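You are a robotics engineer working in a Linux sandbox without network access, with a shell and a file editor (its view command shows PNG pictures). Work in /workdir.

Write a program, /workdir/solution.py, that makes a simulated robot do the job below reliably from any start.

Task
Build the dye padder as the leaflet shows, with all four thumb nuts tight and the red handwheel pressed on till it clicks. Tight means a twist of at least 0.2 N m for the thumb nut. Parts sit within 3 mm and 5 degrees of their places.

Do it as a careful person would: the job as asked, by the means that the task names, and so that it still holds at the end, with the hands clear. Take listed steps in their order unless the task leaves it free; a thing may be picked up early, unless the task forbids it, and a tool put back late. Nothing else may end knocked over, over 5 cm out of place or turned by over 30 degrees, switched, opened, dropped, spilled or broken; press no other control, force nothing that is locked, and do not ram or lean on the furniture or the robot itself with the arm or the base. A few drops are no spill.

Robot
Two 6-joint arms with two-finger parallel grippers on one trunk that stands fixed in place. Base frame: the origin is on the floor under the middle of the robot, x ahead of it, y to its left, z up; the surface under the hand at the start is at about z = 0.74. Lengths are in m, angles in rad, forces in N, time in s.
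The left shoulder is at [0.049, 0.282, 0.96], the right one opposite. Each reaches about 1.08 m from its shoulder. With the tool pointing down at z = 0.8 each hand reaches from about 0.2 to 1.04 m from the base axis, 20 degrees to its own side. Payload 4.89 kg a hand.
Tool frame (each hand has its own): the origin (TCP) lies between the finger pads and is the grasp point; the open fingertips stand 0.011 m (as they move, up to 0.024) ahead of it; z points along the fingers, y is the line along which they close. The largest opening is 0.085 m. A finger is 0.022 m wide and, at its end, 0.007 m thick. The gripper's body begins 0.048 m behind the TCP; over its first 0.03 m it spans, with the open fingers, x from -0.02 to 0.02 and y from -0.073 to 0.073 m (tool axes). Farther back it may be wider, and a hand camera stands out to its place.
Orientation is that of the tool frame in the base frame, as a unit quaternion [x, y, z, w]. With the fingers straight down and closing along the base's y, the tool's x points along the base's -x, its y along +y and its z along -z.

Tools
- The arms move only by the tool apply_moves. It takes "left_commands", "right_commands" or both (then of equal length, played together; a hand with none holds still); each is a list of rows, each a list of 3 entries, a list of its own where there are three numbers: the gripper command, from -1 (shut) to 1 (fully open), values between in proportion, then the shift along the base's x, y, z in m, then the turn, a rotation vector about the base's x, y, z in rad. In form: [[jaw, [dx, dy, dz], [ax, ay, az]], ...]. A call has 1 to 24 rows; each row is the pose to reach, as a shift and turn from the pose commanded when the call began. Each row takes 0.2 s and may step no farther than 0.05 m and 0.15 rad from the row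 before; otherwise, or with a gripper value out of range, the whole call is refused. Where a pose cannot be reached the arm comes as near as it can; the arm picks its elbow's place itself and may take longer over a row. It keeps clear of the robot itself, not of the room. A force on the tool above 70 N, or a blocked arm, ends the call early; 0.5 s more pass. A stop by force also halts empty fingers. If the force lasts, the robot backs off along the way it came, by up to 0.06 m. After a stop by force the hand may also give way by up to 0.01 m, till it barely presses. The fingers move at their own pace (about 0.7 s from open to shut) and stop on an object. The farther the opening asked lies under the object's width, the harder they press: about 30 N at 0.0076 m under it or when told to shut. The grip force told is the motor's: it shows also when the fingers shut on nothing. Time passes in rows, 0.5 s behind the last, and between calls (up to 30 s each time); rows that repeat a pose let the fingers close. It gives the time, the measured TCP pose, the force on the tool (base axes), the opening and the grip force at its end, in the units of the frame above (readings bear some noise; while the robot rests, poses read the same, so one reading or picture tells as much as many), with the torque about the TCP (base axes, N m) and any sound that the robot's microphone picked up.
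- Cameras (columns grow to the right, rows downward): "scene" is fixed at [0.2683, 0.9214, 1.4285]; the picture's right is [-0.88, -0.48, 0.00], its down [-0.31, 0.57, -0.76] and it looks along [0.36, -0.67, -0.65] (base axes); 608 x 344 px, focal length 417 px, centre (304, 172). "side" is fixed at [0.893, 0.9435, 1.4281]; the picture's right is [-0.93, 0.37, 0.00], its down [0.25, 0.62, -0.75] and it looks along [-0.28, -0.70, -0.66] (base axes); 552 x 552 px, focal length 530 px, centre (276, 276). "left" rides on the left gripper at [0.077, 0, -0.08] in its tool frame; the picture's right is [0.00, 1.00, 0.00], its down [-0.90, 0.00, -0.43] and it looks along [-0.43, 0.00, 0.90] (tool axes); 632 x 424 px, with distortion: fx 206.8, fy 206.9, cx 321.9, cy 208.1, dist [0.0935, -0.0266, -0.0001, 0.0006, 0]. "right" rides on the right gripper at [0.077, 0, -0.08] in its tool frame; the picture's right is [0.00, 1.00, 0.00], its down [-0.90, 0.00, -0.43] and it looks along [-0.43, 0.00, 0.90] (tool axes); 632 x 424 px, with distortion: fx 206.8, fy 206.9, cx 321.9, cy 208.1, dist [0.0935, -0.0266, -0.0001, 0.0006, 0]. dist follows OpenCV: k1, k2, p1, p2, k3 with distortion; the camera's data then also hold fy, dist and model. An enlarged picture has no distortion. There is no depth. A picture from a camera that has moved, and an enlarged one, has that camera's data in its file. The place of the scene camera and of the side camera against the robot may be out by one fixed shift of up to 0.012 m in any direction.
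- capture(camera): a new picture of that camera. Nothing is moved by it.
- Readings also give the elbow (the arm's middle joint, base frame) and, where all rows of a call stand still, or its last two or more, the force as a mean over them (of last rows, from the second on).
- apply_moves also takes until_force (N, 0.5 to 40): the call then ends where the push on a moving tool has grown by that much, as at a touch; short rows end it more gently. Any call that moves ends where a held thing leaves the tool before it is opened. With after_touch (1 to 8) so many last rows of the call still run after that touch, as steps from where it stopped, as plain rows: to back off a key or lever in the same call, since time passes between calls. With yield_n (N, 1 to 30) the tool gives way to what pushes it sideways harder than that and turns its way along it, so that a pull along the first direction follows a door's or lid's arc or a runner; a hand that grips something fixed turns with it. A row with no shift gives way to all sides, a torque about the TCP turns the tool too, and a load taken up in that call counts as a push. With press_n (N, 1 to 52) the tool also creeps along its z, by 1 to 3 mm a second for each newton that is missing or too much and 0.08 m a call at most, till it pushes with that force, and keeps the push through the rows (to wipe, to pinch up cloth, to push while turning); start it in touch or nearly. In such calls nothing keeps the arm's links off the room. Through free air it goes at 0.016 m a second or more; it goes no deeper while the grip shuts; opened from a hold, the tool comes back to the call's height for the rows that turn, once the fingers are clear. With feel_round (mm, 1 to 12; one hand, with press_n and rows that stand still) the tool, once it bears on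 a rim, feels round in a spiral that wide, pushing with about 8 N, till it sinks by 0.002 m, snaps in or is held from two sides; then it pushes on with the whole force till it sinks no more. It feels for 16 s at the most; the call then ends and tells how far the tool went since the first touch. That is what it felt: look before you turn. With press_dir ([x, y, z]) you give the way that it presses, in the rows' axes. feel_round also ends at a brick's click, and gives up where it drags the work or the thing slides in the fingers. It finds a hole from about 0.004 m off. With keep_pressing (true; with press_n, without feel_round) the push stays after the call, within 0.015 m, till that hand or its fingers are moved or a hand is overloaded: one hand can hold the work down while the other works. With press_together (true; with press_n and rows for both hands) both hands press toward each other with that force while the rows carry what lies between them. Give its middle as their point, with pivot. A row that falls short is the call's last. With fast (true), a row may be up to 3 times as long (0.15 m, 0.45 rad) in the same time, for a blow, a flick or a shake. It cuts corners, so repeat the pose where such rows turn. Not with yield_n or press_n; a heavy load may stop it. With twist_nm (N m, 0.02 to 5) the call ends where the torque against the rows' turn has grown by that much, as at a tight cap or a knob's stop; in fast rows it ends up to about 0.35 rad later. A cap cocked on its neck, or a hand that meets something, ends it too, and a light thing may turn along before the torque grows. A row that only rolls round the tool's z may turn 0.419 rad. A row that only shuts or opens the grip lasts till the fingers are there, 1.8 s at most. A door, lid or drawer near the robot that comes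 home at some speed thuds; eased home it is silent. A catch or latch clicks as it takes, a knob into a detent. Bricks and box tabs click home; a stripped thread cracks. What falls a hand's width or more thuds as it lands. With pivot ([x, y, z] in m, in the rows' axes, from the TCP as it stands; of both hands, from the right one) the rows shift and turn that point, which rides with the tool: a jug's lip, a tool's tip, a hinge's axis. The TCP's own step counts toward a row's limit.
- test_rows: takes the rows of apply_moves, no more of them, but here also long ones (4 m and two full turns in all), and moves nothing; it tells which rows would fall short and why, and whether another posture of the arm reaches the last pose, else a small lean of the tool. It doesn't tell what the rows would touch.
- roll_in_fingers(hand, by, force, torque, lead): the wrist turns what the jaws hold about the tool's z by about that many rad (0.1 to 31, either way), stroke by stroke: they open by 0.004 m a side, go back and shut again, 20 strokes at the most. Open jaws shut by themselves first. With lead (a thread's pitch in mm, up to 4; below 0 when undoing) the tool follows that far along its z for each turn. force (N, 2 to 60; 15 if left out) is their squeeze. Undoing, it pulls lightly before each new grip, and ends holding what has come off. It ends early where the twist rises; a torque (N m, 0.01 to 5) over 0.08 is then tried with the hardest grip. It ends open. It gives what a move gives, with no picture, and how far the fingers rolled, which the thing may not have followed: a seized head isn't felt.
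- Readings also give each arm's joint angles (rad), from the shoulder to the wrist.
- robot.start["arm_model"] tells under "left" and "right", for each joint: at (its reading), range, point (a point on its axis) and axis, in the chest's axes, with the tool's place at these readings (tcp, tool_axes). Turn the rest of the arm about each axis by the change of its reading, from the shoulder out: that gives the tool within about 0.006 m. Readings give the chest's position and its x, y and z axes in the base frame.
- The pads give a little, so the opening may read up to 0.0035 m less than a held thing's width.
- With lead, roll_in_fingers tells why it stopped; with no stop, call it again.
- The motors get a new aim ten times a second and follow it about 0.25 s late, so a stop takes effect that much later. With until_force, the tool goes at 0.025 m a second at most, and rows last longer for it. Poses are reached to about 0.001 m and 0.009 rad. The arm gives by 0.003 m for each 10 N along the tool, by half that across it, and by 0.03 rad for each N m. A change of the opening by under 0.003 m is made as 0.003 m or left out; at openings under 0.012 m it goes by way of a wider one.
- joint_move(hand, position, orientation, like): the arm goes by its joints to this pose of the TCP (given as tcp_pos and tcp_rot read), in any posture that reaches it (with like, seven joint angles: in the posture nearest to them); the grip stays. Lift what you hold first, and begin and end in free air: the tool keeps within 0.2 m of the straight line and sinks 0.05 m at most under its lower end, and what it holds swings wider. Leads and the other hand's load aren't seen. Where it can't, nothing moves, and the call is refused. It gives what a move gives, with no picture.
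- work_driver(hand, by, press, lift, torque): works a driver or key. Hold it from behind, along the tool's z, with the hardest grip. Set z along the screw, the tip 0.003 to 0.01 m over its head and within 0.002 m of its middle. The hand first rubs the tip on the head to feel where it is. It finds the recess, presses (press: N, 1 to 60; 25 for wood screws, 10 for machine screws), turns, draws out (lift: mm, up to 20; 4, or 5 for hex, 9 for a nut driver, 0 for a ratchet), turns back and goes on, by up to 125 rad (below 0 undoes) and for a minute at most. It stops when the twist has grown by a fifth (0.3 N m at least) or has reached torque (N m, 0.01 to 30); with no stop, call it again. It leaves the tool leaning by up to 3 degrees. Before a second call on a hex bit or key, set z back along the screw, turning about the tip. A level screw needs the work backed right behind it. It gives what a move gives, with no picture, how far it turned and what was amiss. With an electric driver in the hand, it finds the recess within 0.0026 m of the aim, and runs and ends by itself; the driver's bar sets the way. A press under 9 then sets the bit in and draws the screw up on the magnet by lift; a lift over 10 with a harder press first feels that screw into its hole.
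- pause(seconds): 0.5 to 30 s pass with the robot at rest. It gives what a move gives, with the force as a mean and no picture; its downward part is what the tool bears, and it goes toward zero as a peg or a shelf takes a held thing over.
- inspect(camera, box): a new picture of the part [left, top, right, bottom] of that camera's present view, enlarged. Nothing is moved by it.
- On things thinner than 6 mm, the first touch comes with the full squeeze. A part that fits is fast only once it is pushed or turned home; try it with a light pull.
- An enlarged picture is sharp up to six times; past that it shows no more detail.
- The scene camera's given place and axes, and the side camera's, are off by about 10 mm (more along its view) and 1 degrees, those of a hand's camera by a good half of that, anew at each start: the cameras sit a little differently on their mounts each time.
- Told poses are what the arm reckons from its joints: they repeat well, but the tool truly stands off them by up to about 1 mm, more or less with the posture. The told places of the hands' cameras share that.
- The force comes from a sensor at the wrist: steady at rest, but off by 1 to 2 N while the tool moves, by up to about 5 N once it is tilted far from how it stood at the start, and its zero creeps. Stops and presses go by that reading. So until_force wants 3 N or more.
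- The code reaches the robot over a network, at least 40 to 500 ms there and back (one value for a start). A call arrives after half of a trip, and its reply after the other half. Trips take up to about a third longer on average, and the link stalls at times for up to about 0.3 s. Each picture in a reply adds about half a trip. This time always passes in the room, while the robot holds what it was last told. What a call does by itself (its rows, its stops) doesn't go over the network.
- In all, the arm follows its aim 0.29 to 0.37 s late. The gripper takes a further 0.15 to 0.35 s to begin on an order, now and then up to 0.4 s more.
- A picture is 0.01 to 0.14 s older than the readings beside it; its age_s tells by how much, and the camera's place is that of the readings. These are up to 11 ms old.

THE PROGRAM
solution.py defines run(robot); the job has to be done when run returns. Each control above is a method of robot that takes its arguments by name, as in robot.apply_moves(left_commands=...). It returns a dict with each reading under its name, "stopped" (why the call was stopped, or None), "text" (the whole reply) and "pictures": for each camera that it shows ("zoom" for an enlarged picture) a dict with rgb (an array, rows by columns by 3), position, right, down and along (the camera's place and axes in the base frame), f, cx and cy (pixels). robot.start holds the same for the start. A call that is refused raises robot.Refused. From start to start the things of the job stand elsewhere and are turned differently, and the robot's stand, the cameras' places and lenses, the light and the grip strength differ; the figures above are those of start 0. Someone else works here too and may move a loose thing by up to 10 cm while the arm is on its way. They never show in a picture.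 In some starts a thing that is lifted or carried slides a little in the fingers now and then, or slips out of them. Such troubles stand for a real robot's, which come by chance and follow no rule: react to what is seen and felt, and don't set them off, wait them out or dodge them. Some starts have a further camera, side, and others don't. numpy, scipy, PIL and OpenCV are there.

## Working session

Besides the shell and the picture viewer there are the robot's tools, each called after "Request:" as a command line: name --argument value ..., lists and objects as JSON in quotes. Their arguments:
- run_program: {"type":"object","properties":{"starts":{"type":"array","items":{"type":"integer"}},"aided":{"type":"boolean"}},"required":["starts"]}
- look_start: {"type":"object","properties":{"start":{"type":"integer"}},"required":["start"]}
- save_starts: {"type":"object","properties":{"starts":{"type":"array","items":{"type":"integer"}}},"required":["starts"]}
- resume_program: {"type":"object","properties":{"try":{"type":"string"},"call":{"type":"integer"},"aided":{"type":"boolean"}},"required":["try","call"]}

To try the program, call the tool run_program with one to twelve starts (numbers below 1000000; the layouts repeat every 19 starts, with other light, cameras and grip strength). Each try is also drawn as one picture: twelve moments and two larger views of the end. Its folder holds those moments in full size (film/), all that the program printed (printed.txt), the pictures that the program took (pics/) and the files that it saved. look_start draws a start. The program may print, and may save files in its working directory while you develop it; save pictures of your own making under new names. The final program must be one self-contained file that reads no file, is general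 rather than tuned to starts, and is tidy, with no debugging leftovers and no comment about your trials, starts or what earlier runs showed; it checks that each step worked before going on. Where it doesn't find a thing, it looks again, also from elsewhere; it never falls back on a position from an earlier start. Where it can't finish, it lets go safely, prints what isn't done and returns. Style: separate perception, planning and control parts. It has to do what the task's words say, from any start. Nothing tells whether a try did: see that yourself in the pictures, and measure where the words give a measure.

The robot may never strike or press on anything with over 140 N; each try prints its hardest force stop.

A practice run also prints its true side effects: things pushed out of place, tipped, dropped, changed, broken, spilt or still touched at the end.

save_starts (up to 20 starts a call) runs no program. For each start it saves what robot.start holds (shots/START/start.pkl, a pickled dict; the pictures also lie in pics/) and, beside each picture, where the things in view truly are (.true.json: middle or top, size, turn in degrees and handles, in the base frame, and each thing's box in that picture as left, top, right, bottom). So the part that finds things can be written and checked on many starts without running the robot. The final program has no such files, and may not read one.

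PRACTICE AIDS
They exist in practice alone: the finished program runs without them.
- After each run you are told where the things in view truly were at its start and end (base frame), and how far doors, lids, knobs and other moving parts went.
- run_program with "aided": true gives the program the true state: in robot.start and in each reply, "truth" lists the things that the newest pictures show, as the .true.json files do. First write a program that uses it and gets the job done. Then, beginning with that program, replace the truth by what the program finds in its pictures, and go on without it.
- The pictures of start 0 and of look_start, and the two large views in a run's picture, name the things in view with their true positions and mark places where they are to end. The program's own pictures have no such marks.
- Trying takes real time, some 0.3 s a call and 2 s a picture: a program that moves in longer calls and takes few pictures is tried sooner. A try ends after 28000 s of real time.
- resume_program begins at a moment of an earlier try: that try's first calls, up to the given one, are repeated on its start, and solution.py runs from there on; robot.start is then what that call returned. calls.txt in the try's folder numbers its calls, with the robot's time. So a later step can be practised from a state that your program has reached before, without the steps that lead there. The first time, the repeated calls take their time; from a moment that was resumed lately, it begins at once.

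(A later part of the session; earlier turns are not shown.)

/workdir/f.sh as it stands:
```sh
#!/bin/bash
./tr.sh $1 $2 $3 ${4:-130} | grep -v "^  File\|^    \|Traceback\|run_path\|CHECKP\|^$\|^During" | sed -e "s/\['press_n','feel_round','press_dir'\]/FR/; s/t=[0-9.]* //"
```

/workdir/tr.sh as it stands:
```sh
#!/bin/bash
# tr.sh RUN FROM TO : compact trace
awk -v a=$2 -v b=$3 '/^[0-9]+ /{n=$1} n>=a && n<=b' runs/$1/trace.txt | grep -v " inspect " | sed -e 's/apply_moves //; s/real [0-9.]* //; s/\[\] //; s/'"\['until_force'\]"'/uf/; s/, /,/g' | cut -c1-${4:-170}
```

```bash
cd /workdir && cp -r src old/src_1520 && cat src/38_find.py; cat t63.py; ls /tmp/t62*
```

```text
# ---------------------------------------------------------------------------------------------
# Perception: finding things on the table
# ---------------------------------------------------------------------------------------------

MAP_CORNER, MAP_CELL, MAP_SHAPE = np.array([0.15, -0.6, TABLE_Z]), 2.5 * MM, (400, 620)
MAP_POINTS = MAP_CORNER + MAP_CELL * np.moveaxis(np.indices(MAP_SHAPE + (1,))[..., 0], 0, -1)
GOOD_SCORE, SURE_SCORE = 0.5, 0.6
LEAFLET_HEIGHT = 0.275
SEARCH_ORDER = [[TROUGH], [ORANGE_ROLLER], [BLACK_ROLLER], [DOUBLE_BLOCK], [CAP_BLOCK], [WHEEL], [BOTTOM_BLOCK],
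                [BUFFER, NUT]]
LOOKALIKES = {"black": BASE, "orange": TROUGH, "yellow": ORANGE_ROLLER}


def map_cells(points):
    cells = np.rint((points[..., :2] - MAP_CORNER[:2]) / MAP_CELL).astype(int)
    return np.clip(cells[..., 0], 0, MAP_SHAPE[0] - 1), np.clip(cells[..., 1], 0, MAP_SHAPE[1] - 1)


def stereo_points(first, second):
    """Points on what two pictures show whose cameras stood side by side along y."""
    first, second = sorted((first, second), key=lambda p: p.eye[1])
    cell, shape = 1.25 * MM, (480, 760)
    corner = np.r_[first.eye[:2] - [0.15, 0.45], TABLE_Z]
    (a, a_seen), (b, b_seen) = (p.plan_view(p.rgb, corner, cell, shape) for p in (first, second))
    a, b = (np.clip(128 + 900 * grain(image, 0.7, 6), 0, 255).astype(np.uint8) for image in (a, b))
    matcher = cv2.StereoSGBM_create(-64, 240, 7, P1=400, P2=3200, disp12MaxDiff=1, preFilterCap=31, uniquenessRatio=12,
                                    speckleWindowSize=60, speckleRange=1, mode=cv2.STEREO_SGBM_MODE_SGBM_3WAY)
    slip = matcher.compute(a, b) / 16
    i, j = np.nonzero((slip > -50) & a_seen)
    shared = b_seen[i, np.clip(np.rint(j - slip[i, j]).astype(int), 0, shape[1] - 1)]
    i, j = i[shared], j[shared]
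    ground = corner + cell * np.c_[i, j, 0 * i]
    rise = slip[i, j] * cell / (second.eye[1] - first.eye[1] + slip[i, j] * cell)
    return ground + (first.eye - ground) * rise[:, None]


def height_map(pairs):
    """The height of each map cell that at least two pairs of pictures agree on; zero where they do not."""
    layers = np.zeros((len(pairs),) + MAP_SHAPE, np.float32)
    for layer, pair in zip(layers, pairs):
        points = stereo_points(*pair)
        np.maximum.at(layer, map_cells(points), points[:, 2])
    layers = -np.sort(-layers, axis=0)
    return np.take_along_axis(layers, np.maximum((layers > 0).sum(0) // 2, 1)[None], axis=0)[0]


def best_views(pictures, point, count=6):
    """A few of the pictures that show the point, from ways as different as can be."""
    pictures = [p for p in pictures if p.covers(p.project(point), 10)]
    sights = np.reshape([unit(p.eye - point) for p in pictures], (-1, 3))
    chosen = list(np.argsort(-sights[:, 2])[:1])
    while len(chosen) < min(count, len(pictures)):
        chosen.append(np.argmin((sights @ sights[chosen].T).max(1) - 0.1 * sights[:, 2]))
    return [pictures[n] for n in dict.fromkeys(chosen)]


def colour_votes(pictures, shares, height):
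    """For each map cell at that height: the part of the pictures showing it that have the colour there."""
    total, count = np.zeros(MAP_SHAPE, np.float32), np.zeros(MAP_SHAPE, np.float32)
    for picture, share in zip(pictures, shares):
        values, seen = picture.plan_view(share, MAP_CORNER + height * EZ, MAP_CELL, MAP_SHAPE)
        total += values * seen
        count += seen
    return total / np.maximum(count, 2)


class EdgeView:
    """The edges of one colour that a picture shows round a point, laid on the level plane through that point."""

    def __init__(self, picture, colour, middle, radius):
        self.eye, self.corner, size = picture.eye, middle - [radius, radius, 0], int(2 * radius / MM)
        blur = 0.4 * MM * picture.f / np.linalg.norm(picture.eye - middle)
        view, seen = picture.plan_view(cv2.GaussianBlur(picture.rgb, (0, 0), blur), self.corner, MM, (size, size))
        tones = (view / picture.white).astype(np.float32)
        x, y = (cv2.Sobel(np.log(tones + 0.15), -1, *order, scale=0.25) for order in ((0, 1), (1, 0)))
        field = np.dstack([dot(x, x) - dot(y, y), 2 * dot(x, y)]) / (dot(x, x) + dot(y, y) + 0.15 ** 2)[..., None]
        near = cv2.dilate(colour_share(tones, colour).astype(np.float32), np.ones((5, 5))) if colour else 1
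        field *= (seen * (0.3 + 0.7 * near))[..., None]
        self.field = cv2.GaussianBlur(field, (0, 0), 1.1).view(np.complex64)[..., 0]

    def likeness(self, thing, shifts):
        """How well the thing's outline lies on the edges after each of the level shifts."""
        points, across, _ = thing.kind.shape.outline(apply(inverse(thing.pose), self.eye))
        few = slice(None, None, len(points) // 70 + 1)
        sights = apply(thing.pose, points[few]) - self.eye
        along = np.cross(across[few] @ thing.pose[:3, :3].T, sights)
        along -= sights * along[:, 2:] / sights[:, 2:]
        scale = (self.corner[2] - self.eye[2]) / sights[:, 2:]
        cells = np.rint(((self.eye - self.corner)[:2] + scale * (sights[:, :2] + shifts[:, None])) / MM).astype(int)
        cells = np.clip(cells, 0, len(self.field) - 1)
        return -(self.field[cells[..., 0], cells[..., 1]] @ np.exp(-2j * heading(along.T))).real / len(sights)


def hunt(kind, spots, pictures, screens):
    """Things of a kind that may lie with their middle over one of the spots, in any of the ways that they can."""
    middle = np.r_[spots.mean(0), TABLE_Z + 0.02]
    pictures, shifts = best_views(pictures, middle), spots - middle[:2]
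    views = [EdgeView(p, kind.colour, middle, np.abs(shifts).max() + kind.shape.radius + 0.05) for p in pictures[:4]]
    floors = {floor_at(spot, screens)[2] for spot in spots[::len(spots) // 12 + 1]}
    options = []
    for rest in kind.rests:
        turns = 1 if kind.is_round and abs(rest[2, 2]) > 0.99 else max(24, 2 * int(kind.shape.radius / MM))
        ways = []
        for floor, yaw in itertools.product(floors, np.arange(turns) * 2 * np.pi / turns):
            axes = rot(yaw * EZ) @ rest
            place = np.r_[middle[:2] - (axes @ kind.shape.middle)[:2], floor - (kind.shape.hull @ rest[2]).min()]
            thing = Thing(kind, pose(place, axes))
            if yaw < 3.14 or len(both_ways(thing)) > 1:
                likeness = sum(view.likeness(thing, shifts) for view in views) + 0 * shifts[:, 0]
                ways.append((likeness.max(), Thing(kind, shifted(thing.pose, np.r_[shifts[likeness.argmax()], 0]))))
        options += sorted(ways, key=lambda way: -way[0])[:2]
    enough = 0.6 * max(likeness for likeness, _ in options)
    fits = [fit(thing, pictures, screens, leeway=kind.leeway) for likeness, thing in options if likeness > enough]
    return [thing for thing in fits if thing.score > GOOD_SCORE and is_possible(thing, screens)]


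def both_ways(thing):
    """The thing as it is and, unless that looks the same, turned half round the vertical."""
    turned = Thing(thing.kind, nudged(thing.pose, np.r_[0, 0, 0, np.pi * EZ]))
    return [thing] if turned.misfit(thing.pose)[1] < 0.3 else [thing, turned]


def is_possible(thing, others):
    """Whether the thing rests near the table, in full view, without reaching into it or into another thing."""
    shape = thing.kind.shape
    if not -4 * MM < thing.hull()[:, 2].min() - TABLE_Z < 30 * MM or thing.seen < 0.35 or thing.weakest < 0.3:
        return False
    return all(min(thing.gap(other, 0), other.distance(thing.middle()) - shape.half.min()) > -3.5 * MM for other in others)


def spots_round(thing, radius):
    """A grid of places on the table round the thing's middle."""
    return thing.middle()[:2] + list(itertools.product(np.arange(-radius, radius + MM, 2 * MM), repeat=2))


def explain_blob(kinds, blob, pictures, screens):
    """The things that make up one patch of colour on the map, taken out of it one after the other."""
    found = []
    for _ in range(6):
        depth, fits = cv2.distanceTransform(blob.astype(np.uint8), cv2.DIST_L2, 5) * MAP_CELL, []
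        for kind in kinds:
            narrow, middling, wide = np.sort(kind.shape.half)
            spots = MAP_POINTS[depth > 0.5 * (middling if len(kind.rests) == 1 else narrow)][:, :2]
            if len(spots) and blob.sum() * MAP_CELL ** 2 > 1.2 * narrow * wide:
                fits += hunt(kind, spots[::len(spots) // 900 + 1], pictures, screens + found)
        if not fits:
            break
        found.append(max(fits, key=score_of))
        blob = ndimage.binary_opening(blob & ~footprint(found[-1:], 4 * MM))
    return found


def find_coloured(kinds, pictures, region, screens):
    """Things of the given kinds, all of one colour, within a region of the map."""
    colour = kinds[0].colour
    shares = [p.colour_share(colour) for p in pictures]
    votes = np.max([colour_votes(pictures, shares, height * MM) for height in (12, 30)], axis=0)
    patches = ndimage.binary_fill_holes(ndimage.binary_closing((votes > 0.5) & region, iterations=2))
    taken = footprint([t for t in screens if t.kind.colour == colour or t.kind is LOOKALIKES.get(colour)], 8 * MM)
    labels, count = ndimage.label(ndimage.binary_opening(patches & ~taken))
    found = []
    for number in range(1, count + 1):
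        found += explain_blob(kinds, labels == number, pictures, screens + found)
    return found


def edge_field(pictures, height):
    """For each map cell at that height: the strength of its edge, with twice the edge's angle as its phase."""
    total, count = np.zeros(MAP_SHAPE + (2,), np.float32), np.zeros(MAP_SHAPE, np.float32)
    for picture in pictures:
        covered = np.argwhere(picture.covers(picture.project(MAP_POINTS[::8, ::8] + height * EZ))) * 8
        if len(covered) < 50:
            continue
        window = tuple(slice(low, high) for low, high in zip(covered.min(0), covered.max(0)))
        rows, columns = count[window].shape
        grey = np.log(cv2.cvtColor(picture.rgb, cv2.COLOR_RGB2GRAY).astype(np.float32) + 20)
        view, seen = picture.plan_view(grey, MAP_POINTS[window][0, 0] + [-MAP_CELL / 4, -MAP_CELL / 4, height],
                                       MAP_CELL / 2, (2 * rows, 2 * columns))
        x, y = cv2.Sobel(view, -1, 0, 1, scale=0.25), cv2.Sobel(view, -1, 1, 0, scale=0.25)
        field = np.dstack([x * x - y * y, 2 * x * y]) / (x * x + y * y + 0.06 ** 2)[..., None]
        total[window] += cv2.resize(field, (columns, rows), interpolation=cv2.INTER_AREA) * seen[::2, ::2, None]
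        count[window] += seen[::2, ::2]
    return cv2.GaussianBlur(total / np.maximum(count, 2)[..., None], (0, 0), 0.7).view(np.complex64)[..., 0]


def floor_at(spot, things):
    """The point over a spot of the table on which something would lie there."""
    column = np.r_[spot[:2], TABLE_Z] + np.arange(20)[:, None] * MM * EZ
    solid = [n for thing in things for n in np.flatnonzero(thing.distance(column) < 0.5 * MM)]
    return column[max(solid, default=0)]


def edge_pattern(kind):
    """Where a level thing has edges, seen from above: places, the ways across them, and their weights."""
    if kind.is_round:
        radius, _, half = kind.shape.half
        along, aside = np.meshgrid(np.arange(-half - 0.02, half + 0.02, MAP_CELL), np.arange(-5, 6) * radius / 2)
        weights = np.where((np.abs(along) < half) & (np.abs(aside) < 1.6 * radius), 1.0, -0.7)
        return np.c_[along.ravel(), aside.ravel(), 0 * along.ravel()], np.full(along.size, np.pi / 2), weights.ravel()
    points, across, _ = kind.shape.outline(10 * EZ)
    low = np.abs(points[:, 2] - np.median(points[:, 2])) < 7 * MM
    return points[low], heading(across[low].T), np.ones(low.sum())


def edge_guesses(kind, height, pictures, region, screens, count):
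    """The likeliest poses, each with its weight, of a level thing whose outline is that high over the table."""
    points, angles, weights = edge_pattern(kind)
    spectrum = fft.fft2(edge_field(pictures, height) * (region & ~known_edges(screens)))
    best, best_yaw = np.zeros(MAP_SHAPE, np.float32), np.zeros(MAP_SHAPE)
    for yaw in np.arange(0, np.pi if len(kind.alike) > 1 else 2 * np.pi, 3 * MM / kind.shape.radius):
        cells = np.rint(points @ rot(yaw * EZ).T / MAP_CELL).astype(int)
        template = np.zeros(MAP_SHAPE, np.complex64)
        np.add.at(template, (cells[:, 0], cells[:, 1]), weights * np.exp(2j * (angles + yaw)))
        likeness = fft.ifft2(spectrum * fft.fft2(template).conj()).real
        best_yaw[likeness > best] = yaw
        best = np.maximum(best, likeness)
    best *= region
    peaks = np.argwhere((best == ndimage.maximum_filter(best, 7)) & (best > 0.3 * best.max()))
    for i, j in sorted(peaks.tolist(), key=lambda cell: -best[tuple(cell)])[:count]:
        place = floor_at(MAP_POINTS[i, j], screens) - (kind.shape.hull @ kind.rests[0][2]).min() * EZ
        yield best[i, j], Thing(kind, pose(place, rot(best_yaw[i, j] * EZ) @ kind.rests[0]))


def find_plates(kind, height, pictures, region, screens):
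    """Things of a flat kind that stand on the table, best first."""
    fits = [(weight, fit(way, best_views(pictures, way.position, 8), screens, (5, 3, 2), FLAT))
            for weight, guess in edge_guesses(kind, height, pictures, region, screens, 5) for way in both_ways(guess)]
    found = []
    for _, thing in sorted(fits, key=lambda pair: -pair[0] * pair[1].score):
        if thing.score > 0.8 * GOOD_SCORE and is_possible(thing, screens + found):
            found.append(thing)
    return found


def find_bar(pictures, region, screens):
    """The dip bar, which has no colour of its own, as a list of one or none."""
    bars = [bar for _, guess in edge_guesses(BAR, 0.012, pictures, region, screens, 6)
            for bar in hunt(BAR, spots_round(guess, 0.01), pictures, screens)]
    return sorted(bars, key=lambda bar: bar.score + bar.weakest)[-1:]


def find_leaflet(heights):
    """The heights of the leaflet's board and of the room behind it; zero elsewhere."""
    tall = heights > TABLE_Z + 0.055
    labels, count = ndimage.label(ndimage.binary_closing(tall, iterations=2))
    widths = [window[1].stop - window[1].start for window in ndimage.find_objects(labels)]
    if not count or max(widths) * MAP_CELL < 0.25:
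        return np.zeros(MAP_SHAPE)
    board = tall & (labels == 1 + np.argmax(widths))
    x, y, z = *MAP_POINTS[board][:, :2].T, heights[board] - TABLE_Z
    plane = least_squares(lambda c: c[0] + c[1] * y + c[2] * z - x, [x.min(), 0, 0.5], loss="cauchy", f_scale=2 * MM)
    left, right = np.percentile(y[np.abs(plane.fun) < 3 * MM], [99.5, 0.5])
    rise = (MAP_POINTS[..., 0] - plane.x[0] - plane.x[1] * MAP_POINTS[..., 1]) / plane.x[2]
    behind = (rise > 0) & (np.abs(MAP_POINTS[..., 1] - (left + right) / 2) < (left - right) / 2 + 5 * MM)
    return behind * (TABLE_Z + np.minimum(rise, LEAFLET_HEIGHT))


def table_top(heights):
    """The map cells that the table covers."""
    low = (heights > TABLE_Z - 4 * MM) & (heights < TABLE_Z + 0.04)
    labels, _ = ndimage.label(ndimage.binary_opening(low, iterations=2))
    sizes = np.bincount(labels.ravel())
    bare = (labels > 0) & (sizes[labels] * MAP_CELL ** 2 > 0.02)
    if not bare.any():
        raise Trouble("the table is not to be seen")
    outline = cv2.convexHull(cv2.findNonZero(bare.astype(np.uint8)))
    return ~within(cv2.fillConvexPoly(np.zeros(MAP_SHAPE, np.uint8), outline, 1) == 0, 12 * MM)


def find_parts(kinds, pictures, region, known):
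    """The parts of those kinds that lie in the region, beside the known things."""
    found = []
    for group in SEARCH_ORDER:
        if kinds.intersection(group):
            found += find_coloured(group, pictures, region, known + found)
    if BAR in kinds:
        found += find_bar(pictures, region, known + found)
    return sorted(found, key=lambda thing: -thing.score)


def within(cells, margin):
    return cv2.distanceTransform((cells == 0).astype(np.uint8), cv2.DIST_L2, 5) * MAP_CELL <= margin


def footprint(things, margin=0.0):
    """The map cells under the things."""
    covered = np.zeros(MAP_SHAPE, np.uint8)
    for thing in things:
        cells = np.column_stack(map_cells(thing.hull())[::-1]).astype(np.int32)
        cv2.fillConvexPoly(covered, cv2.convexHull(cells), 1)
    return within(covered, margin)


def known_edges(things):
    """The map cells whose edges the things account for."""
    covered = footprint([thing for thing in things if thing.kind.colour and thing.kind is not TROUGH])
    for thing in things:
        covered[map_cells(thing.hull())] = True
    return within(covered, 7 * MM)
import pickle, numpy as np
O=pickle.load(open('/tmp/t62_0.pkl','rb'))+pickle.load(open('/tmp/t62_1.pkl','rb'))
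f=lambda o:'%s %d n%d %s '%o[:4]+' | '.join('%.2f s%.2f %.1fmm %.1fd'%x for x in o[4])
for k in dict.fromkeys(o[3] for o in O):
    L=[o for o in O if o[3]==k]; s=np.array([o[4][0][0] for o in L]); print('==',k,len(L),np.percentile(s,[0,5,25,50]).round(2))
    for o in L:
        if k=='dip bar' or o[4][0][0]<.68 or o[4][0][3]>2.5 or o[4][0][2]>2.6: print('  ',f(o))
/tmp/t62_0.pkl
/tmp/t62_1.pkl
```

```bash
cd /workdir && python t63.py | cut -c1-170
```

```text
== trough 24 [0.81 0.82 0.85 0.87]
== dip bar 26 [0.64 0.68 0.76 0.88]
   022_start190 197 n1 dip bar 0.73 s0.90 1.4mm 3.2d | 0.92 s0.92 1.2mm 0.2d | 0.90 s0.92 1.2mm 0.3d
   022_start192 196 n1 dip bar 0.90 s0.92 2.2mm 0.4d | 0.89 s0.91 2.2mm 0.3d | 0.68 s0.88 2.6mm 0.6d
   022_start194 217 n1 dip bar 0.80 s0.92 1.3mm 0.5d | 0.79 s0.92 0.9mm 0.3d | 0.79 s0.92 1.0mm 0.4d
   022_start200 200 n1 dip bar 0.95 s0.88 1.7mm 0.3d | 0.95 s0.87 1.7mm 0.3d | 0.95 s0.88 1.7mm 0.3d
   022_start203 197 n1 dip bar 0.94 s0.91 1.1mm 0.1d | 0.94 s0.91 1.1mm 0.1d | 0.94 s0.91 1.1mm 0.1d
   022_start206 176 n1 dip bar 0.93 s0.89 1.1mm 0.4d | 0.90 s0.89 1.2mm 0.3d | 0.92 s0.88 1.1mm 0.4d
   026_start287 200 n1 dip bar 0.71 s0.88 1.3mm 1.3d | 0.74 s0.89 0.7mm 0.3d | 0.72 s0.90 1.3mm 1.3d
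   026_start290 203 n1 dip bar 0.73 s0.88 1.4mm 1.9d | 0.79 s0.91 0.6mm 0.3d | 0.78 s0.91 0.6mm 0.4d
   026_start292 204 n1 dip bar 0.92 s0.92 3.5mm 0.3d | 0.90 s0.92 2.6mm 0.3d | 0.90 s0.91 2.7mm 0.5d
   026_start292 234 n1 dip bar 0.75 s0.90 1.6mm 3.4d | 0.88 s0.91 1.0mm 0.2d | 0.88 s0.92 1.1mm 0.3d
   026_start294 198 n1 dip bar 0.92 s0.89 1.8mm 0.6d | 0.91 s0.91 1.5mm 0.5d | 0.91 s0.91 1.5mm 0.6d
   026_start297 221 n1 dip bar 0.93 s0.89 1.8mm 0.1d | 0.92 s0.90 1.7mm 0.0d | 0.93 s0.89 1.8mm 0.1d
   026_start300 199 n1 dip bar 0.78 s0.88 0.4mm 0.6d | 0.79 s0.89 0.4mm 0.4d | 0.78 s0.88 0.4mm 0.6d
   022_start191 208 n1 dip bar 0.89 s0.92 0.9mm 0.4d | 0.90 s0.92 1.2mm 0.3d | 0.89 s0.92 1.0mm 0.3d
   022_start193 196 n1 dip bar 0.94 s0.91 1.3mm 0.3d | 0.93 s0.91 1.0mm 0.2d | 0.94 s0.91 1.4mm 0.3d
   022_start197 197 n1 dip bar 0.67 s0.90 1.8mm 3.1d | 0.93 s0.92 1.2mm 0.5d | 0.92 s0.92 1.2mm 0.5d
   022_start201 218 n1 dip bar 0.92 s0.91 1.3mm 0.2d | 0.93 s0.91 1.1mm 0.2d | 0.93 s0.91 1.1mm 0.3d
   022_start205 198 n1 dip bar 0.94 s0.91 0.9mm 0.3d | 0.95 s0.92 0.8mm 0.3d | 0.95 s0.92 0.8mm 0.4d
   022_start207 204 n1 dip bar 0.82 s0.88 1.5mm 0.3d | 0.81 s0.88 1.4mm 0.3d | 0.82 s0.88 1.3mm 0.5d
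   026_start289 217 n1 dip bar 0.86 s0.90 2.2mm 0.7d | 0.82 s0.90 1.4mm 0.3d | 0.83 s0.90 1.1mm 0.6d
   026_start291 210 n1 dip bar 0.94 s0.92 0.7mm 0.2d | 0.94 s0.92 0.7mm 0.1d | 0.94 s0.92 0.7mm 0.2d
   026_start293 196 n1 dip bar 0.86 s0.91 1.6mm 0.5d | 0.85 s0.91 1.2mm 0.1d | 0.85 s0.91 1.2mm 0.1d
   026_start295 207 n1 dip bar 0.94 s0.90 1.1mm 0.5d | 0.94 s0.91 1.1mm 0.5d | 0.94 s0.90 1.1mm 0.5d
   026_start299 298 n1 dip bar 0.83 s0.91 2.7mm 0.4d | 0.81 s0.92 2.3mm 0.4d | 0.74 s0.90 1.7mm 0.7d
   026_start299 330 n1 dip bar 0.74 s0.89 1.8mm 4.0d | 0.92 s0.91 2.5mm 0.1d | 0.88 s0.92 1.8mm 0.2d
   026_start303 196 n1 dip bar 0.64 s0.86 3.7mm 4.8d | 0.85 s0.93 1.7mm 0.2d | 0.84 s0.93 1.8mm 0.3d
== bottom block 56 [0.18 0.19 0.82 0.84]
   026_start294 319 n2 bottom block 0.21 s0.71 3.9mm 2.0d | 0.15 s0.70 2.1mm 0.2d | 0.21 s0.72 4.7mm 1.6d
   026_start294 325 n2 bottom block 0.19 s0.67 16.6mm 24.9d | 0.12 s0.74 0.8mm 0.0d | 0.13 s0.73 0.7mm 1.5d
   026_start294 418 n2 bottom block 0.25 s0.60 8.1mm 15.0d | 0.17 s0.79 0.6mm 0.1d | 0.18 s0.80 1.1mm 1.8d
   026_start294 424 n2 bottom block 0.19 s0.65 10.7mm 12.5d | 0.16 s0.74 1.6mm 0.1d | 0.16 s0.74 1.1mm 1.7d
   026_start294 524 n2 bottom block 0.21 s0.60 6.5mm 7.6d | 0.17 s0.79 0.2mm 0.0d | 0.16 s0.80 0.7mm 1.4d
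   026_start294 530 n2 bottom block 0.19 s0.59 13.7mm 15.3d | 0.14 s0.75 0.4mm 0.0d | 0.15 s0.74 1.0mm 2.0d
   026_start291 347 n3 bottom block 0.18 s0.72 2.7mm 3.5d | 0.17 s0.73 1.2mm 0.0d | 0.17 s0.72 1.0mm 1.3d
   026_start291 353 n3 bottom block 0.36 s0.78 6.9mm 25.2d | 0.22 s0.68 1.3mm 0.0d | 0.23 s0.69 1.6mm 5.6d
== black roller 26 [0.56 0.6  0.67 0.72]
   022_start200 316 n4 black roller 0.64 s0.97 0.5mm 0.4d | 0.66 s0.97 0.5mm 0.2d | 0.64 s0.97 0.6mm 0.5d
   026_start292 332 n4 black roller 0.63 s0.91 0.4mm 0.8d | 0.66 s0.93 0.6mm 0.1d | 0.66 s0.93 0.6mm 0.2d
   026_start294 630 n4 black roller 0.68 s0.92 0.8mm 0.3d | 0.67 s0.92 0.8mm 0.3d | 0.68 s0.92 0.8mm 0.3d
   022_start201 312 n4 black roller 0.63 s0.96 0.9mm 0.5d | 0.63 s0.96 0.8mm 0.3d | 0.63 s0.96 0.9mm 0.5d
   026_start289 311 n4 black roller 0.66 s0.96 0.4mm 0.7d | 0.64 s0.96 0.2mm 0.4d | 0.67 s0.96 0.4mm 0.7d
   026_start299 424 n4 black roller 0.56 s0.98 1.4mm 0.5d | 0.56 s0.99 1.3mm 0.3d | 0.56 s0.98 1.4mm 0.5d
   026_start299 430 n4 black roller 0.58 s0.98 1.5mm 0.6d | 0.59 s1.00 1.5mm 0.2d | 0.59 s0.98 1.6mm 0.6d
   026_start303 291 n4 black roller 0.67 s0.95 1.1mm 0.8d | 0.66 s0.95 1.2mm 0.6d | 0.66 s0.95 1.1mm 0.8d
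== double block 52 [0.14 0.16 0.81 0.83]
   026_start289 455 n5 double block 0.15 s0.84 2.9mm 2.5d | 0.13 s0.84 0.9mm 0.0d | 0.15 s0.85 2.0mm 1.3d
   026_start289 461 n5 double block 0.14 s0.86 1.5mm 0.8d | 0.14 s0.85 0.7mm 0.0d | 0.15 s0.85 1.6mm 0.8d
   026_start293 626 n6 double block 0.15 s0.84 0.7mm 1.8d | 0.12 s0.84 0.8mm 0.0d | 0.15 s0.84 0.8mm 2.1d
   026_start293 632 n6 double block 0.16 s0.84 1.8mm 1.0d | 0.15 s0.85 1.0mm 0.1d | 0.16 s0.85 1.8mm 1.0d
== orange roller 24 [0.81 0.81 0.85 0.86]
== cap block 49 [0.74 0.78 0.81 0.84]
   022_start200 488 n9 cap block 0.92 s0.85 5.0mm 3.1d | 0.78 s0.85 4.2mm 0.5d | 0.91 s0.85 5.0mm 3.2d
== spring buffer 108 [0.28 0.41 0.87 0.89]
   022_start200 658 n13 spring buffer 0.41 s1.00 15.7mm 16.5d | 0.17 s0.84 0.7mm 0.0d | 0.21 s0.84 0.7mm 6.9d
   022_start200 664 n13 spring buffer 0.42 s1.00 15.1mm 12.0d | 0.21 s0.84 1.9mm 0.0d | 0.23 s0.83 1.3mm 4.1d
   022_start200 750 n13 spring buffer 0.39 s1.00 14.4mm 14.2d | 0.20 s0.83 1.3mm 0.0d | 0.21 s0.84 0.3mm 4.2d
   022_start200 756 n13 spring buffer 0.41 s0.99 14.0mm 14.6d | 0.20 s0.85 0.2mm 0.0d | 0.21 s0.84 1.0mm 3.8d
   022_start200 842 n13 spring buffer 0.40 s0.97 13.4mm 13.7d | 0.20 s0.84 1.5mm 0.0d | 0.21 s0.84 0.5mm 5.6d
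   022_start200 848 n13 spring buffer 0.41 s0.99 13.9mm 14.5d | 0.21 s0.84 1.8mm 0.0d | 0.22 s0.84 0.2mm 4.9d
   022_start200 934 n13 spring buffer 0.39 s0.99 14.0mm 13.1d | 0.20 s0.84 1.2mm 0.0d | 0.20 s0.84 0.2mm 3.9d
   022_start200 940 n13 spring buffer 0.42 s0.99 14.3mm 15.9d | 0.20 s0.84 1.4mm 0.0d | 0.22 s0.84 0.1mm 3.6d
   022_start200 1026 n13 spring buffer 0.40 s1.00 14.2mm 13.5d | 0.19 s0.84 1.4mm 0.0d | 0.20 s0.83 0.6mm 5.6d
   022_start200 1032 n13 spring buffer 0.43 s1.00 14.3mm 16.5d | 0.20 s0.85 0.5mm 0.0d | 0.23 s0.83 0.8mm 3.8d
   022_start206 514 n12 spring buffer 0.90 s0.84 2.9mm 0.3d | 0.90 s0.84 2.6mm 0.0d | 0.90 s0.84 2.9mm 0.3d
   026_start290 604 n13 spring buffer 0.91 s0.85 4.0mm 0.5d | 0.91 s0.85 3.7mm 0.1d | 0.91 s0.85 4.0mm 0.4d
   026_start290 616 n13 spring buffer 0.92 s0.85 3.6mm 0.6d | 0.90 s0.84 3.2mm 0.1d | 0.92 s0.85 3.6mm 0.6d
   026_start297 547 n11 spring buffer 0.90 s0.85 2.7mm 0.5d | 0.89 s0.85 2.4mm 0.1d | 0.90 s0.85 2.7mm 0.5d
   022_start205 650 n13 spring buffer 0.90 s0.84 2.7mm 0.4d | 0.90 s0.84 2.7mm 0.1d | 0.90 s0.84 2.7mm 0.4d
   022_start205 662 n13 spring buffer 0.90 s0.84 2.8mm 0.4d | 0.89 s0.84 2.7mm 0.1d | 0.90 s0.84 2.8mm 0.4d
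   026_start303 617 n12 spring buffer 0.28 s0.93 11.2mm 2.3d | 0.14 s0.86 0.3mm 0.0d | 0.15 s0.85 1.7mm 6.4d
   026_start303 623 n12 spring buffer 0.32 s0.89 9.7mm 9.6d | 0.15 s0.83 1.2mm 0.0d | 0.18 s0.86 2.9mm 8.6d
== thumb nut 90 [0.35 0.77 0.82 0.83]
   022_start203 656 n15 thumb nut 0.84 s1.00 2.7mm 1.5d | 0.84 s1.00 2.5mm 0.0d | 0.85 s1.00 2.7mm 1.4d
   022_start193 859 n14 thumb nut 0.35 s0.89 6.1mm 8.6d | 0.32 s1.00 0.5mm 0.0d | 0.32 s1.00 0.6mm 7.0d
   022_start193 865 n14 thumb nut 0.36 s0.87 8.8mm 11.4d | 0.31 s1.00 0.7mm 0.0d | 0.33 s1.00 1.3mm 6.1d
   022_start205 846 n16 thumb nut 0.83 s1.00 8.8mm 1.0d | 0.36 s1.00 1.6mm 0.0d | 0.40 s1.00 3.7mm 11.5d
   022_start205 932 n16 thumb nut 0.83 s1.00 8.4mm 0.9d | 0.36 s1.00 1.7mm 0.0d | 0.40 s1.00 3.7mm 7.5d
   022_start205 1018 n16 thumb nut 0.41 s1.00 5.2mm 17.7d | 0.35 s1.00 2.4mm 0.0d | 0.36 s1.00 1.4mm 19.9d
   022_start205 1024 n16 thumb nut 0.82 s1.00 8.8mm 0.3d | 0.35 s1.00 2.1mm 0.0d | 0.35 s1.00 1.9mm 20.8d
   026_start299 905 n16 thumb nut 0.80 s1.00 2.7mm 2.3d | 0.79 s1.00 2.5mm 0.0d | 0.81 s1.00 2.7mm 2.4d
== handwheel 30 [0.07 0.09 0.09 0.67]
   022_start192 959 n18 handwheel 0.11 s0.97 1.6mm 3.1d | 0.10 s0.97 0.6mm 0.0d | 0.10 s0.96 0.6mm 0.9d
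   022_start192 963 n18 handwheel 0.09 s0.79 4.5mm 5.1d | 0.06 s0.84 0.5mm 0.0d | 0.07 s0.83 2.4mm 0.4d
   026_start287 836 n18 handwheel 0.77 s1.00 4.2mm 1.8d | 0.75 s1.00 0.7mm 0.1d | 0.76 s1.00 4.2mm 1.8d
   026_start292 979 n18 handwheel 0.08 s0.43 7.3mm 0.3d | 0.04 s0.46 0.4mm 0.0d | 0.04 s0.45 0.6mm 1.8d
   026_start292 985 n18 handwheel 0.07 s0.40 3.4mm 12.0d | 0.05 s0.42 1.6mm 0.0d | 0.06 s0.41 2.6mm 2.5d
   026_start294 1206 n18 handwheel 0.65 s0.97 3.2mm 1.9d | 0.57 s0.97 2.6mm 0.4d | 0.65 s0.97 3.2mm 1.9d
   026_start300 787 n18 handwheel 0.74 s1.00 2.9mm 1.8d | 0.68 s1.00 0.5mm 0.1d | 0.74 s1.00 3.0mm 1.8d
   022_start191 865 n18 handwheel 0.63 s0.32 1.3mm 1.1d | 0.54 s0.30 1.8mm 0.0d | 0.70 s0.28 1.9mm 1.8d
   026_start295 944 n18 handwheel 0.09 s0.94 8.6mm 4.2d | 0.07 s0.98 0.3mm 0.0d | 0.07 s0.98 0.9mm 0.9d
   026_start295 948 n18 handwheel 0.09 s1.00 3.7mm 2.3d | 0.09 s1.00 0.5mm 0.0d | 0.10 s1.00 1.2mm 0.5d
   026_start295 1058 n18 handwheel 0.09 s0.94 8.6mm 3.1d | 0.07 s0.98 0.3mm 0.0d | 0.07 s0.98 1.1mm 0.2d
   026_start295 1062 n18 handwheel 0.09 s1.00 3.5mm 0.3d | 0.09 s1.00 0.2mm 0.0d | 0.10 s1.00 1.5mm 2.3d
   026_start295 1172 n18 handwheel 0.09 s0.95 7.7mm 4.9d | 0.07 s0.98 0.3mm 0.0d | 0.08 s0.99 1.2mm 1.3d
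   026_start295 1176 n18 handwheel 0.10 s1.00 2.3mm 2.4d | 0.10 s1.00 0.4mm 0.0d | 0.09 s1.00 1.0mm 1.5d
   026_start295 1286 n18 handwheel 0.09 s0.96 8.0mm 3.7d | 0.07 s0.98 0.6mm 0.0d | 0.07 s0.98 1.0mm 1.2d
   026_start295 1290 n18 handwheel 0.09 s1.00 5.4mm 2.3d | 0.10 s1.00 0.3mm 0.0d | 0.10 s1.00 0.8mm 1.1d
   026_start295 1398 n18 handwheel 0.09 s1.00 2.1mm 4.1d | 0.09 s1.00 0.3mm 0.0d | 0.09 s1.00 1.8mm 0.6d
```

```bash
cd /workdir && grep -h "SEATED" runs/026_start290/trace.txt; grep -h "SEATED" runs/026_start297/trace.txt;  grep -h "SEATED" runs/026_start299/trace.txt; ./f.sh 026_start290 585 620 150
```

```text
SEATED 0 trough 0.89 seen 0.99 [-0.1 -0.1 -0.2] 0.2 mm 0.7 deg
SEATED 1 dip bar 0.73 seen 0.88 [ 0.9  0.2 -1.1] 1.4 mm 1.9 deg
SEATED 2 bottom block 0.83 seen 0.75 [0.2 0.  1.9] 1.9 mm 0.2 deg
SEATED 3 bottom block 0.86 seen 0.72 [ 0.4 -0.5  1.8] 1.9 mm 0.3 deg
SEATED 4 black roller 0.74 seen 0.96 [-0.7 -0.1  1.1] 1.3 mm 0.2 deg
SEATED 5 double block 0.82 seen 0.84 [-0.2 -0.1  0.7] 0.7 mm 0.1 deg
SEATED 6 double block 0.84 seen 0.90 [ 0.3 -0.4  0.9] 1.0 mm 0.3 deg
SEATED 7 orange roller 0.87 seen 1.00 [ 0.3 -0.1  1.6] 1.6 mm 0.5 deg
SEATED 8 cap block 0.84 seen 0.82 [-0.4  0.3  1.2] 1.3 mm 0.7 deg
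SEATED 9 cap block 0.85 seen 0.82 [-0.4 -0.2  1.2] 1.3 mm 1.4 deg
SEATED 10 spring buffer 0.89 seen 0.85 [-0.1 -0.1  1.3] 1.3 mm 0.2 deg
SEATED 11 spring buffer 0.85 seen 0.85 [ 0.3 -0.1  1.6] 1.6 mm 0.5 deg
SEATED 12 spring buffer 0.84 seen 0.84 [1.  0.3 2. ] 2.3 mm 0.4 deg
SEATED 13 spring buffer 0.91 seen 0.85 [ 1.2 -0.   3.8] 4.0 mm 0.5 deg
SEATED 13 spring buffer 0.92 seen 0.85 [ 1.  -0.   3.4] 3.6 mm 0.6 deg
SEATED 14 thumb nut 0.83 seen 1.00 [-0.5 -0.1  1.5] 1.6 mm 1.5 deg
SEATED 15 thumb nut 0.83 seen 1.00 [-0.6  0.2  1.4] 1.5 mm 2.0 deg
SEATED 16 thumb nut 0.83 seen 1.00 [1.1 0.2 1.7] 2.0 mm 1.5 deg
SEATED 17 thumb nut 0.82 seen 1.00 [ 0.8 -0.4  1.7] 1.9 mm 2.4 deg
SEATED 18 handwheel 0.74 seen 0.98 [ 1.3 -0.1  1.9] 2.3 mm 1.4 deg
SEATED 0 trough 0.87 seen 0.97 [ 0.1 -0.2  0.5] 0.5 mm 0.5 deg
SEATED 1 dip bar 0.93 seen 0.89 [-0.2 -1.4  1.1] 1.8 mm 0.1 deg
SEATED 2 bottom block 0.86 seen 0.72 [-0.  -0.5  0.9] 1.0 mm 1.0 deg
SEATED 3 bottom block 0.84 seen 0.72 [-0.5  0.3  1.1] 1.3 mm 0.5 deg
SEATED 4 black roller 0.71 seen 0.97 [0.7 0.1 0.5] 0.9 mm 0.6 deg
SEATED 5 double block 0.86 seen 0.85 [ 0.2 -0.7  1. ] 1.2 mm 0.3 deg
SEATED 6 double block 0.88 seen 0.88 [ 0.6  0.4 -0.6] 0.9 mm 0.4 deg
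SEATED 7 orange roller 0.86 seen 1.00 [-1.3  0.2  0.7] 1.5 mm 0.2 deg
SEATED 8 cap block 0.86 seen 0.82 [0.  0.1 0.6] 0.6 mm 0.2 deg
SEATED 9 cap block 0.86 seen 0.84 [-0.4  0.5  1.2] 1.4 mm 0.5 deg
SEATED 10 spring buffer 0.87 seen 0.85 [-0.2 -0.1  0.9] 1.0 mm 0.3 deg
SEATED 11 spring buffer 0.90 seen 0.85 [ 0.2 -0.3  2.7] 2.7 mm 0.5 deg
SEATED 12 spring buffer 0.91 seen 0.85 [ 0.  -0.   2.2] 2.2 mm 0.3 deg
SEATED 13 spring buffer 0.89 seen 0.84 [ 0.3  0.4 -0.1] 0.5 mm 0.3 deg
SEATED 14 thumb nut 0.84 seen 1.00 [ 0.1 -0.5  2. ] 2.1 mm 0.9 deg
SEATED 15 thumb nut 0.84 seen 1.00 [ 0.  -0.2  1.9] 2.0 mm 1.3 deg
SEATED 16 thumb nut 0.86 seen 1.00 [ 1.  -0.4  1.6] 2.0 mm 1.5 deg
SEATED 17 thumb nut 0.85 seen 1.00 [0.9 0.  1.4] 1.6 mm 1.1 deg
SEATED 18 handwheel 0.72 seen 0.97 [ 0.5 -1.3  1.8] 2.3 mm 1.4 deg
SEATED 0 trough 0.81 seen 0.99 [-0.1 -0.6  0.8] 1.0 mm 0.3 deg
SEATED 1 dip bar 0.83 seen 0.91 [-2.  -1.6  0.9] 2.7 mm 0.4 deg
SEATED 1 dip bar 0.74 seen 0.89 [ 1.2 -1.  -0.9] 1.8 mm 4.0 deg
SEATED 2 bottom block 0.82 seen 0.69 [-0.2 -0.3  0.8] 0.9 mm 0.5 deg
SEATED 3 bottom block 0.77 seen 0.70 [ 0.3 -0.4  0.2] 0.6 mm 0.9 deg
SEATED 4 none
SEATED 4 none
SEATED 4 black roller 0.77 seen 0.92 [-1.   0.  -1.3] 1.7 mm 0.1 deg
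SEATED 5 double block 0.79 seen 0.84 [-0.3 -0.2 -0.4] 0.6 mm 0.3 deg
SEATED 6 double block 0.84 seen 0.86 [0.2 0.2 0.4] 0.5 mm 0.3 deg
SEATED 7 orange roller 0.82 seen 0.97 [0.2 0.5 0.4] 0.7 mm 0.2 deg
SEATED 8 cap block 0.87 seen 0.83 [-0.4  0.3  1.3] 1.4 mm 1.2 deg
SEATED 9 cap block 0.86 seen 0.84 [0.1 0.4 0.3] 0.5 mm 0.9 deg
SEATED 10 spring buffer 0.86 seen 0.85 [ 0.4 -0.3  1.3] 1.4 mm 0.5 deg
SEATED 11 spring buffer 0.85 seen 0.85 [ 0.3 -0.5  1.4] 1.5 mm 0.6 deg
SEATED 12 spring buffer 0.86 seen 0.85 [-0.   0.1  1.8] 1.9 mm 0.4 deg
SEATED 13 spring buffer 0.88 seen 0.84 [0.9 0.7 2.2] 2.5 mm 0.5 deg
SEATED 14 thumb nut 0.83 seen 1.00 [ 0.1 -0.2  1.7] 1.7 mm 1.2 deg
SEATED 15 thumb nut 0.77 seen 1.00 [ 0.1 -0.   2.1] 2.1 mm 1.0 deg
SEATED 16 thumb nut 0.80 seen 1.00 [1.4 0.2 2.4] 2.7 mm 2.3 deg
SEATED 17 thumb nut 0.82 seen 1.00 [ 1.1  0.6 -0.3] 1.3 mm 2.4 deg
SEATED 18 handwheel 0.75 seen 0.23 [ 0.3  0.3 -0.7] 0.9 mm 0.3 deg
585 left 2 F[1.0,1.3,-0.4] M[-0.17,0.04,-0.07] w0.0173 g2.1 p[0.6935,0.1592,0.7669]  
586 left 6 F[1.3,0.8,-2.0] M[-0.28,0.06,-0.1] w0.0173 g2.6 p[0.6934,0.1591,0.8068]  
587 left 24 F[1.3,0.7,-1.2] M[0.03,0.11,0.12] w0.0173 g2.5 p[0.415,0.0985,0.9231]  
  held spring buffer 0.84 seen 0.79 moved [-0.1  0.   0.   0.1 -0.3 -0. ]
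  refit_base base 0.65 seen 0.18 moved [ 0.3  1.2 -0.   0.1 -0.1 -0.8]
590 left 2 F[0.7,0.9,-0.4] M[-0.02,-0.04,0.1] w0.0173 g2.8 p[0.4151,0.1002,0.9182]  
591 left 2 F[0.1,0.5,-1.2] M[0.04,0.01,0.04] w0.0173 g2.9 p[0.4155,0.0994,0.9129]  
592 left 8 uf F[0.7,0.6,0.2] M[0.02,-0.07,0.12] w0.0177 g6.7 p[0.4157,0.0992,0.9054]  TOUCH
  held spring buffer 0.80 seen 0.87 moved [-0.1  0.2  0.  -0.3 -0.9 -0. ]
594 left 2 FR F[0.1,1.1,1.1] M[0.02,0.02,0.1] w0.0173 g6.9 p[0.415,0.0983,0.871] {'stopped': 'stopped in ro
  held spring buffer 0.79 seen 0.57 moved [ -0.6  -0.1   0.3  -3.2 -39.6   0.2]
SLIDE True
596 left 1 F[1.3,0.7,-0.6] M[0.0,0.05,0.1] w0.0252 g0.1 p[0.4151,0.0983,0.871]  
597 left 4 F[0.5,0.7,-0.6] M[0.0,0.0,0.08] w0.0252 g0.0 p[0.415,0.0983,0.9132]  
598 left 1 F[1.0,0.7,-0.8] M[0.01,0.06,0.08] w0.0847 g0.1 p[0.4149,0.0983,0.9131]  
599 left 10 F[-0.4,-0.2,-0.8] M[0.01,-0.07,-0.01] w0.0847 g0.1 p[0.4827,0.1326,0.9195]  
601 left 3 F[0.3,-0.4,0.1] M[0.05,0.01,-0.01] w0.0847 g0.1 p[0.4021,0.0994,0.9168]  
603 left 3 F[0.1,1.2,-0.3] M[-0.19,-0.01,0.0] w0.0847 g0.0 p[0.4239,0.0148,0.9191]  
  refit_base base 0.72 seen 0.42 moved [ 0.5 -0.8  0.1 -0.3 -0.4 -6.9]
SEATED 13 spring buffer 0.91 seen 0.85 [ 1.2 -0.   3.8] 4.0 mm 0.5 deg
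605 left 1 F[0.2,1.3,-0.5] M[-0.21,0.01,0.0] w0.0116 g0.1 p[0.4238,0.0147,0.9191]  
606 left 4 F[0.4,-0.2,0.0] M[0.03,0.05,0.0] w0.0116 g0.1 p[0.3971,0.0999,0.9403]  
607 left 24 uf F[-0.4,-0.1,0.7] M[0.01,-0.05,0.0] w0.0116 g0.0 p[0.3974,0.1004,0.8938]  
608 left 4 uf F[-2.6,0.4,9.5] M[0.03,-0.12,-0.02] w0.0116 g0.0 p[0.3975,0.1002,0.8902]  
609 left 3 F[-0.5,0.3,-0.7] M[-0.03,-0.1,-0.01] w0.0116 g0.1 p[0.3972,0.1006,0.9406]  
609 13 MENDED
610 left 1 F[-0.8,0.2,-0.3] M[-0.02,-0.13,-0.01] w0.0847 g0.1 p[0.3972,0.1006,0.9405]  
611 left 4 F[-1.3,-0.3,0.1] M[0.02,-0.22,0.0] w0.0847 g0.0 p[0.482,0.1318,0.9192]  
613 left 3 F[0.0,0.0,-0.1] M[-0.01,-0.05,-0.01] w0.0847 g0.0 p[0.4032,0.0987,0.9174]  
615 left 3 F[-0.5,0.5,0.2] M[-0.09,-0.08,0.0] w0.0847 g0.0 p[0.4229,0.0138,0.9195]  
  refit_base base 0.75 seen 0.42 moved [ 0.1 -0.3  0.1  0.1 -0.2 -1.7]
SEATED 13 spring buffer 0.92 seen 0.85 [ 1.  -0.   3.4] 3.6 mm 0.6 deg
617 left 17 F[-0.1,-1.1,-0.2] M[0.13,-0.04,-0.01] w0.0847 g0.0 p[0.3102,0.6796,1.0987]  
618 right 19 F[0.7,-1.6,0.5] M[0.23,0.08,0.01] w0.0853 g0.0 p[0.7225,-0.072,0.8218]  
620 right 3 F[0.6,-1.3,0.3] M[0.17,0.1,0.0] w0.0853 g0.0 p[0.6805,-0.1489,0.8196]  
```

```bash
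cd /workdir && grep -h "roll_in" runs/026_start290/trace.txt | cut -c1-420 | head -14; grep -h "roll_in" runs/026_start*/trace.txt | grep -o "'stopped': .*" | sed 's/[0-9.]\+/N/g' | sort | uniq -c; grep -h NUTS runs/026_start*/trace.txt; cat exp/devtail.py | grep -n truth
```

```text
641 roll_in_fingers right 0 ['hand', 'by', 'torque', 'lead'] t=1398.8 real 139.3 F[0.9, -1.2, 0.1] M[0.17, 0.13, 0.01] w0.0384 g0.1 p[0.4865, 0.2547, 0.8874] {'fingers rolled': 15.708, 'strokes': 6} 
644 roll_in_fingers right 0 ['hand', 'by', 'torque', 'lead'] t=1465.9 real 175.4 F[0.6, -1.0, -0.2] M[0.14, 0.09, 0.01] w0.0384 g0.2 p[0.4866, 0.2549, 0.8878] {'fingers rolled': 15.708, 'strokes': 6} 
647 roll_in_fingers right 0 ['hand', 'by', 'torque', 'lead'] t=1504.2 real 93.3 F[0.6, -1.6, 0.0] M[0.22, 0.08, 0.01] w0.0384 g0.0 p[0.487, 0.2553, 0.8905] {'stopped': 'the twist at the wrist rose to the torque asked for', 'fingers rolled': 3.526, 'strokes': 4} 
680 roll_in_fingers right 0 ['hand', 'by', 'torque', 'lead'] t=1623.2 real 167.8 F[1.1, -1.3, -0.2] M[0.18, 0.15, 0.0] w0.0377 g0.1 p[0.524, 0.2133, 0.8877] {'fingers rolled': 15.708, 'strokes': 6} 
683 roll_in_fingers right 0 ['hand', 'by', 'torque', 'lead'] t=1689.6 real 178.5 F[1.2, -1.3, 0.0] M[0.18, 0.18, 0.01] w0.0381 g0.1 p[0.5239, 0.2132, 0.8877] {'fingers rolled': 15.708, 'strokes': 6} 
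686 roll_in_fingers right 0 ['hand', 'by', 'torque', 'lead'] t=1728.8 real 106.8 F[1.2, -2.0, -0.2] M[0.27, 0.17, 0.01] w0.0381 g0.1 p[0.5236, 0.213, 0.8903] {'stopped': 'the twist at the wrist rose to the torque asked for', 'fingers rolled': 3.979, 'strokes': 4} 
719 roll_in_fingers right 0 ['hand', 'by', 'torque', 'lead'] t=1847.0 real 145.7 F[1.1, -1.2, -0.4] M[0.18, 0.16, 0.01] w0.0384 g0.1 p[0.3598, 0.1414, 0.889] {'fingers rolled': 15.708, 'strokes': 6} 
722 roll_in_fingers right 0 ['hand', 'by', 'torque', 'lead'] t=1913.3 real 172.7 F[1.5, -0.9, -0.2] M[0.13, 0.21, 0.02] w0.0384 g0.1 p[0.3595, 0.1416, 0.888] {'fingers rolled': 15.708, 'strokes': 6} 
725 roll_in_fingers right 0 ['hand', 'by', 'torque', 'lead'] t=1953.7 real 106.9 F[1.2, -1.5, -0.3] M[0.21, 0.18, 0.01] w0.0381 g0.0 p[0.3596, 0.142, 0.8897] {'stopped': 'the twist at the wrist rose to the torque asked for', 'fingers rolled': 4.433, 'strokes': 4} 
760 roll_in_fingers right 0 ['hand', 'by', 'torque', 'lead'] t=2075.4 real 168.6 F[0.7, -0.7, -0.3] M[0.09, 0.09, 0.01] w0.0381 g0.0 p[0.397, 0.1003, 0.8878] {'fingers rolled': 15.708, 'strokes': 6} 
763 roll_in_fingers right 0 ['hand', 'by', 'torque', 'lead'] t=2142.3 real 168.4 F[1.0, -0.8, 0.1] M[0.11, 0.16, 0.01] w0.0381 g0.0 p[0.3968, 0.0999, 0.8882] {'fingers rolled': 15.708, 'strokes': 6} 
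766 roll_in_fingers right 0 ['hand', 'by', 'torque', 'lead'] t=2181.4 real 88.4 F[1.5, -0.5, -0.3] M[0.08, 0.22, 0.02] w0.0381 g0.1 p[0.3969, 0.1, 0.8901] {'stopped': 'the twist at the wrist rose to the torque asked for', 'fingers rolled': 3.979, 'strokes': 4} 
      1 'stopped': 'it turns too hard, or the strokes slip, at about N N m', 'fingers rolled': N, 'strokes': N} 
     45 'stopped': 'the twist at the wrist rose to the torque asked for', 'fingers rolled': N, 'strokes': N} 
      3 'stopped': 'the twist at the wrist rose to the torque asked for', 'strokes': N} 
NUTS 0.003 rad -0.17 Nm; 0.122 rad -0.07 Nm; 0.049 rad 0.04 Nm; 0.011 rad -0.21 Nm
NUTS 0.234 rad 0.12 Nm NOSTOP; 0.229 rad 0.14 Nm NOSTOP; 0.042 rad -0.15 Nm; 0.225 rad -0.07 Nm
NUTS 0.067 rad 0.04 Nm; 0.011 rad -0.19 Nm; 0.016 rad -0.23 Nm; 0.004 rad -0.22 Nm
NUTS 0.015 rad -0.11 Nm; 0.233 rad 0.13 Nm NOSTOP; 0.044 rad 0.05 Nm; 0.072 rad -0.08 Nm
NUTS 0.234 rad 0.10 Nm NOSTOP; 0.176 rad -0.10 Nm; 0.020 rad -0.04 Nm; 0.160 rad -0.10 Nm
NUTS 0.008 rad -0.09 Nm; 0.035 rad 0.01 Nm; 0.236 rad 0.05 Nm NOSTOP; 0.168 rad -0.08 Nm
NUTS 0.226 rad -0.04 Nm; 0.014 rad -0.08 Nm; 0.233 rad 0.10 Nm NOSTOP; 0.233 rad 0.02 Nm NOSTOP
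NUTS 0.016 rad -0.20 Nm; 0.239 rad 0.12 Nm NOSTOP; 0.010 rad -0.10 Nm; 0.141 rad 0.04 Nm
NUTS 0.015 rad -0.19 Nm; 0.080 rad -0.01 Nm; 0.012 rad -0.06 Nm; 0.177 rad -0.07 Nm
NUTS 0.131 rad -0.01 Nm; 0.219 rad -0.08 Nm; 0.238 rad 0.10 Nm NOSTOP; 0.235 rad 0.11 Nm NOSTOP
NUTS 0.006 rad -0.19 Nm; 0.019 rad -0.12 Nm; 0.234 rad 0.07 Nm NOSTOP; 0.009 rad -0.14 Nm
17:            TRACE.write(f"{s.n} {name} {h} {len(k.get(h + '_commands', []))} {[x for x in k if 'commands' not in x and x not in ('box', 'camera')]} t={r.get('t')} real {time.time() - t0:.1f} F{r.get(h + '_ft_force')} M{r.get(h + '_moment')} w{r.get(h + '_gripper_width')} g{r.get(h + '_grasp_force')} p{r.get(h + '_tcp_pos')} { {k: v for k, v in r.items() if not k.startswith(('left_', 'right_', 'chest', 'left joints', 'right joints')) and k not in ('t', 'text', 'pictures', 'truth') and v and 'as was asked' not in str(v)} or ''} {'TOUCH' * ('as was asked' in (r.get('stopped') or ''))}\n"); return r
```

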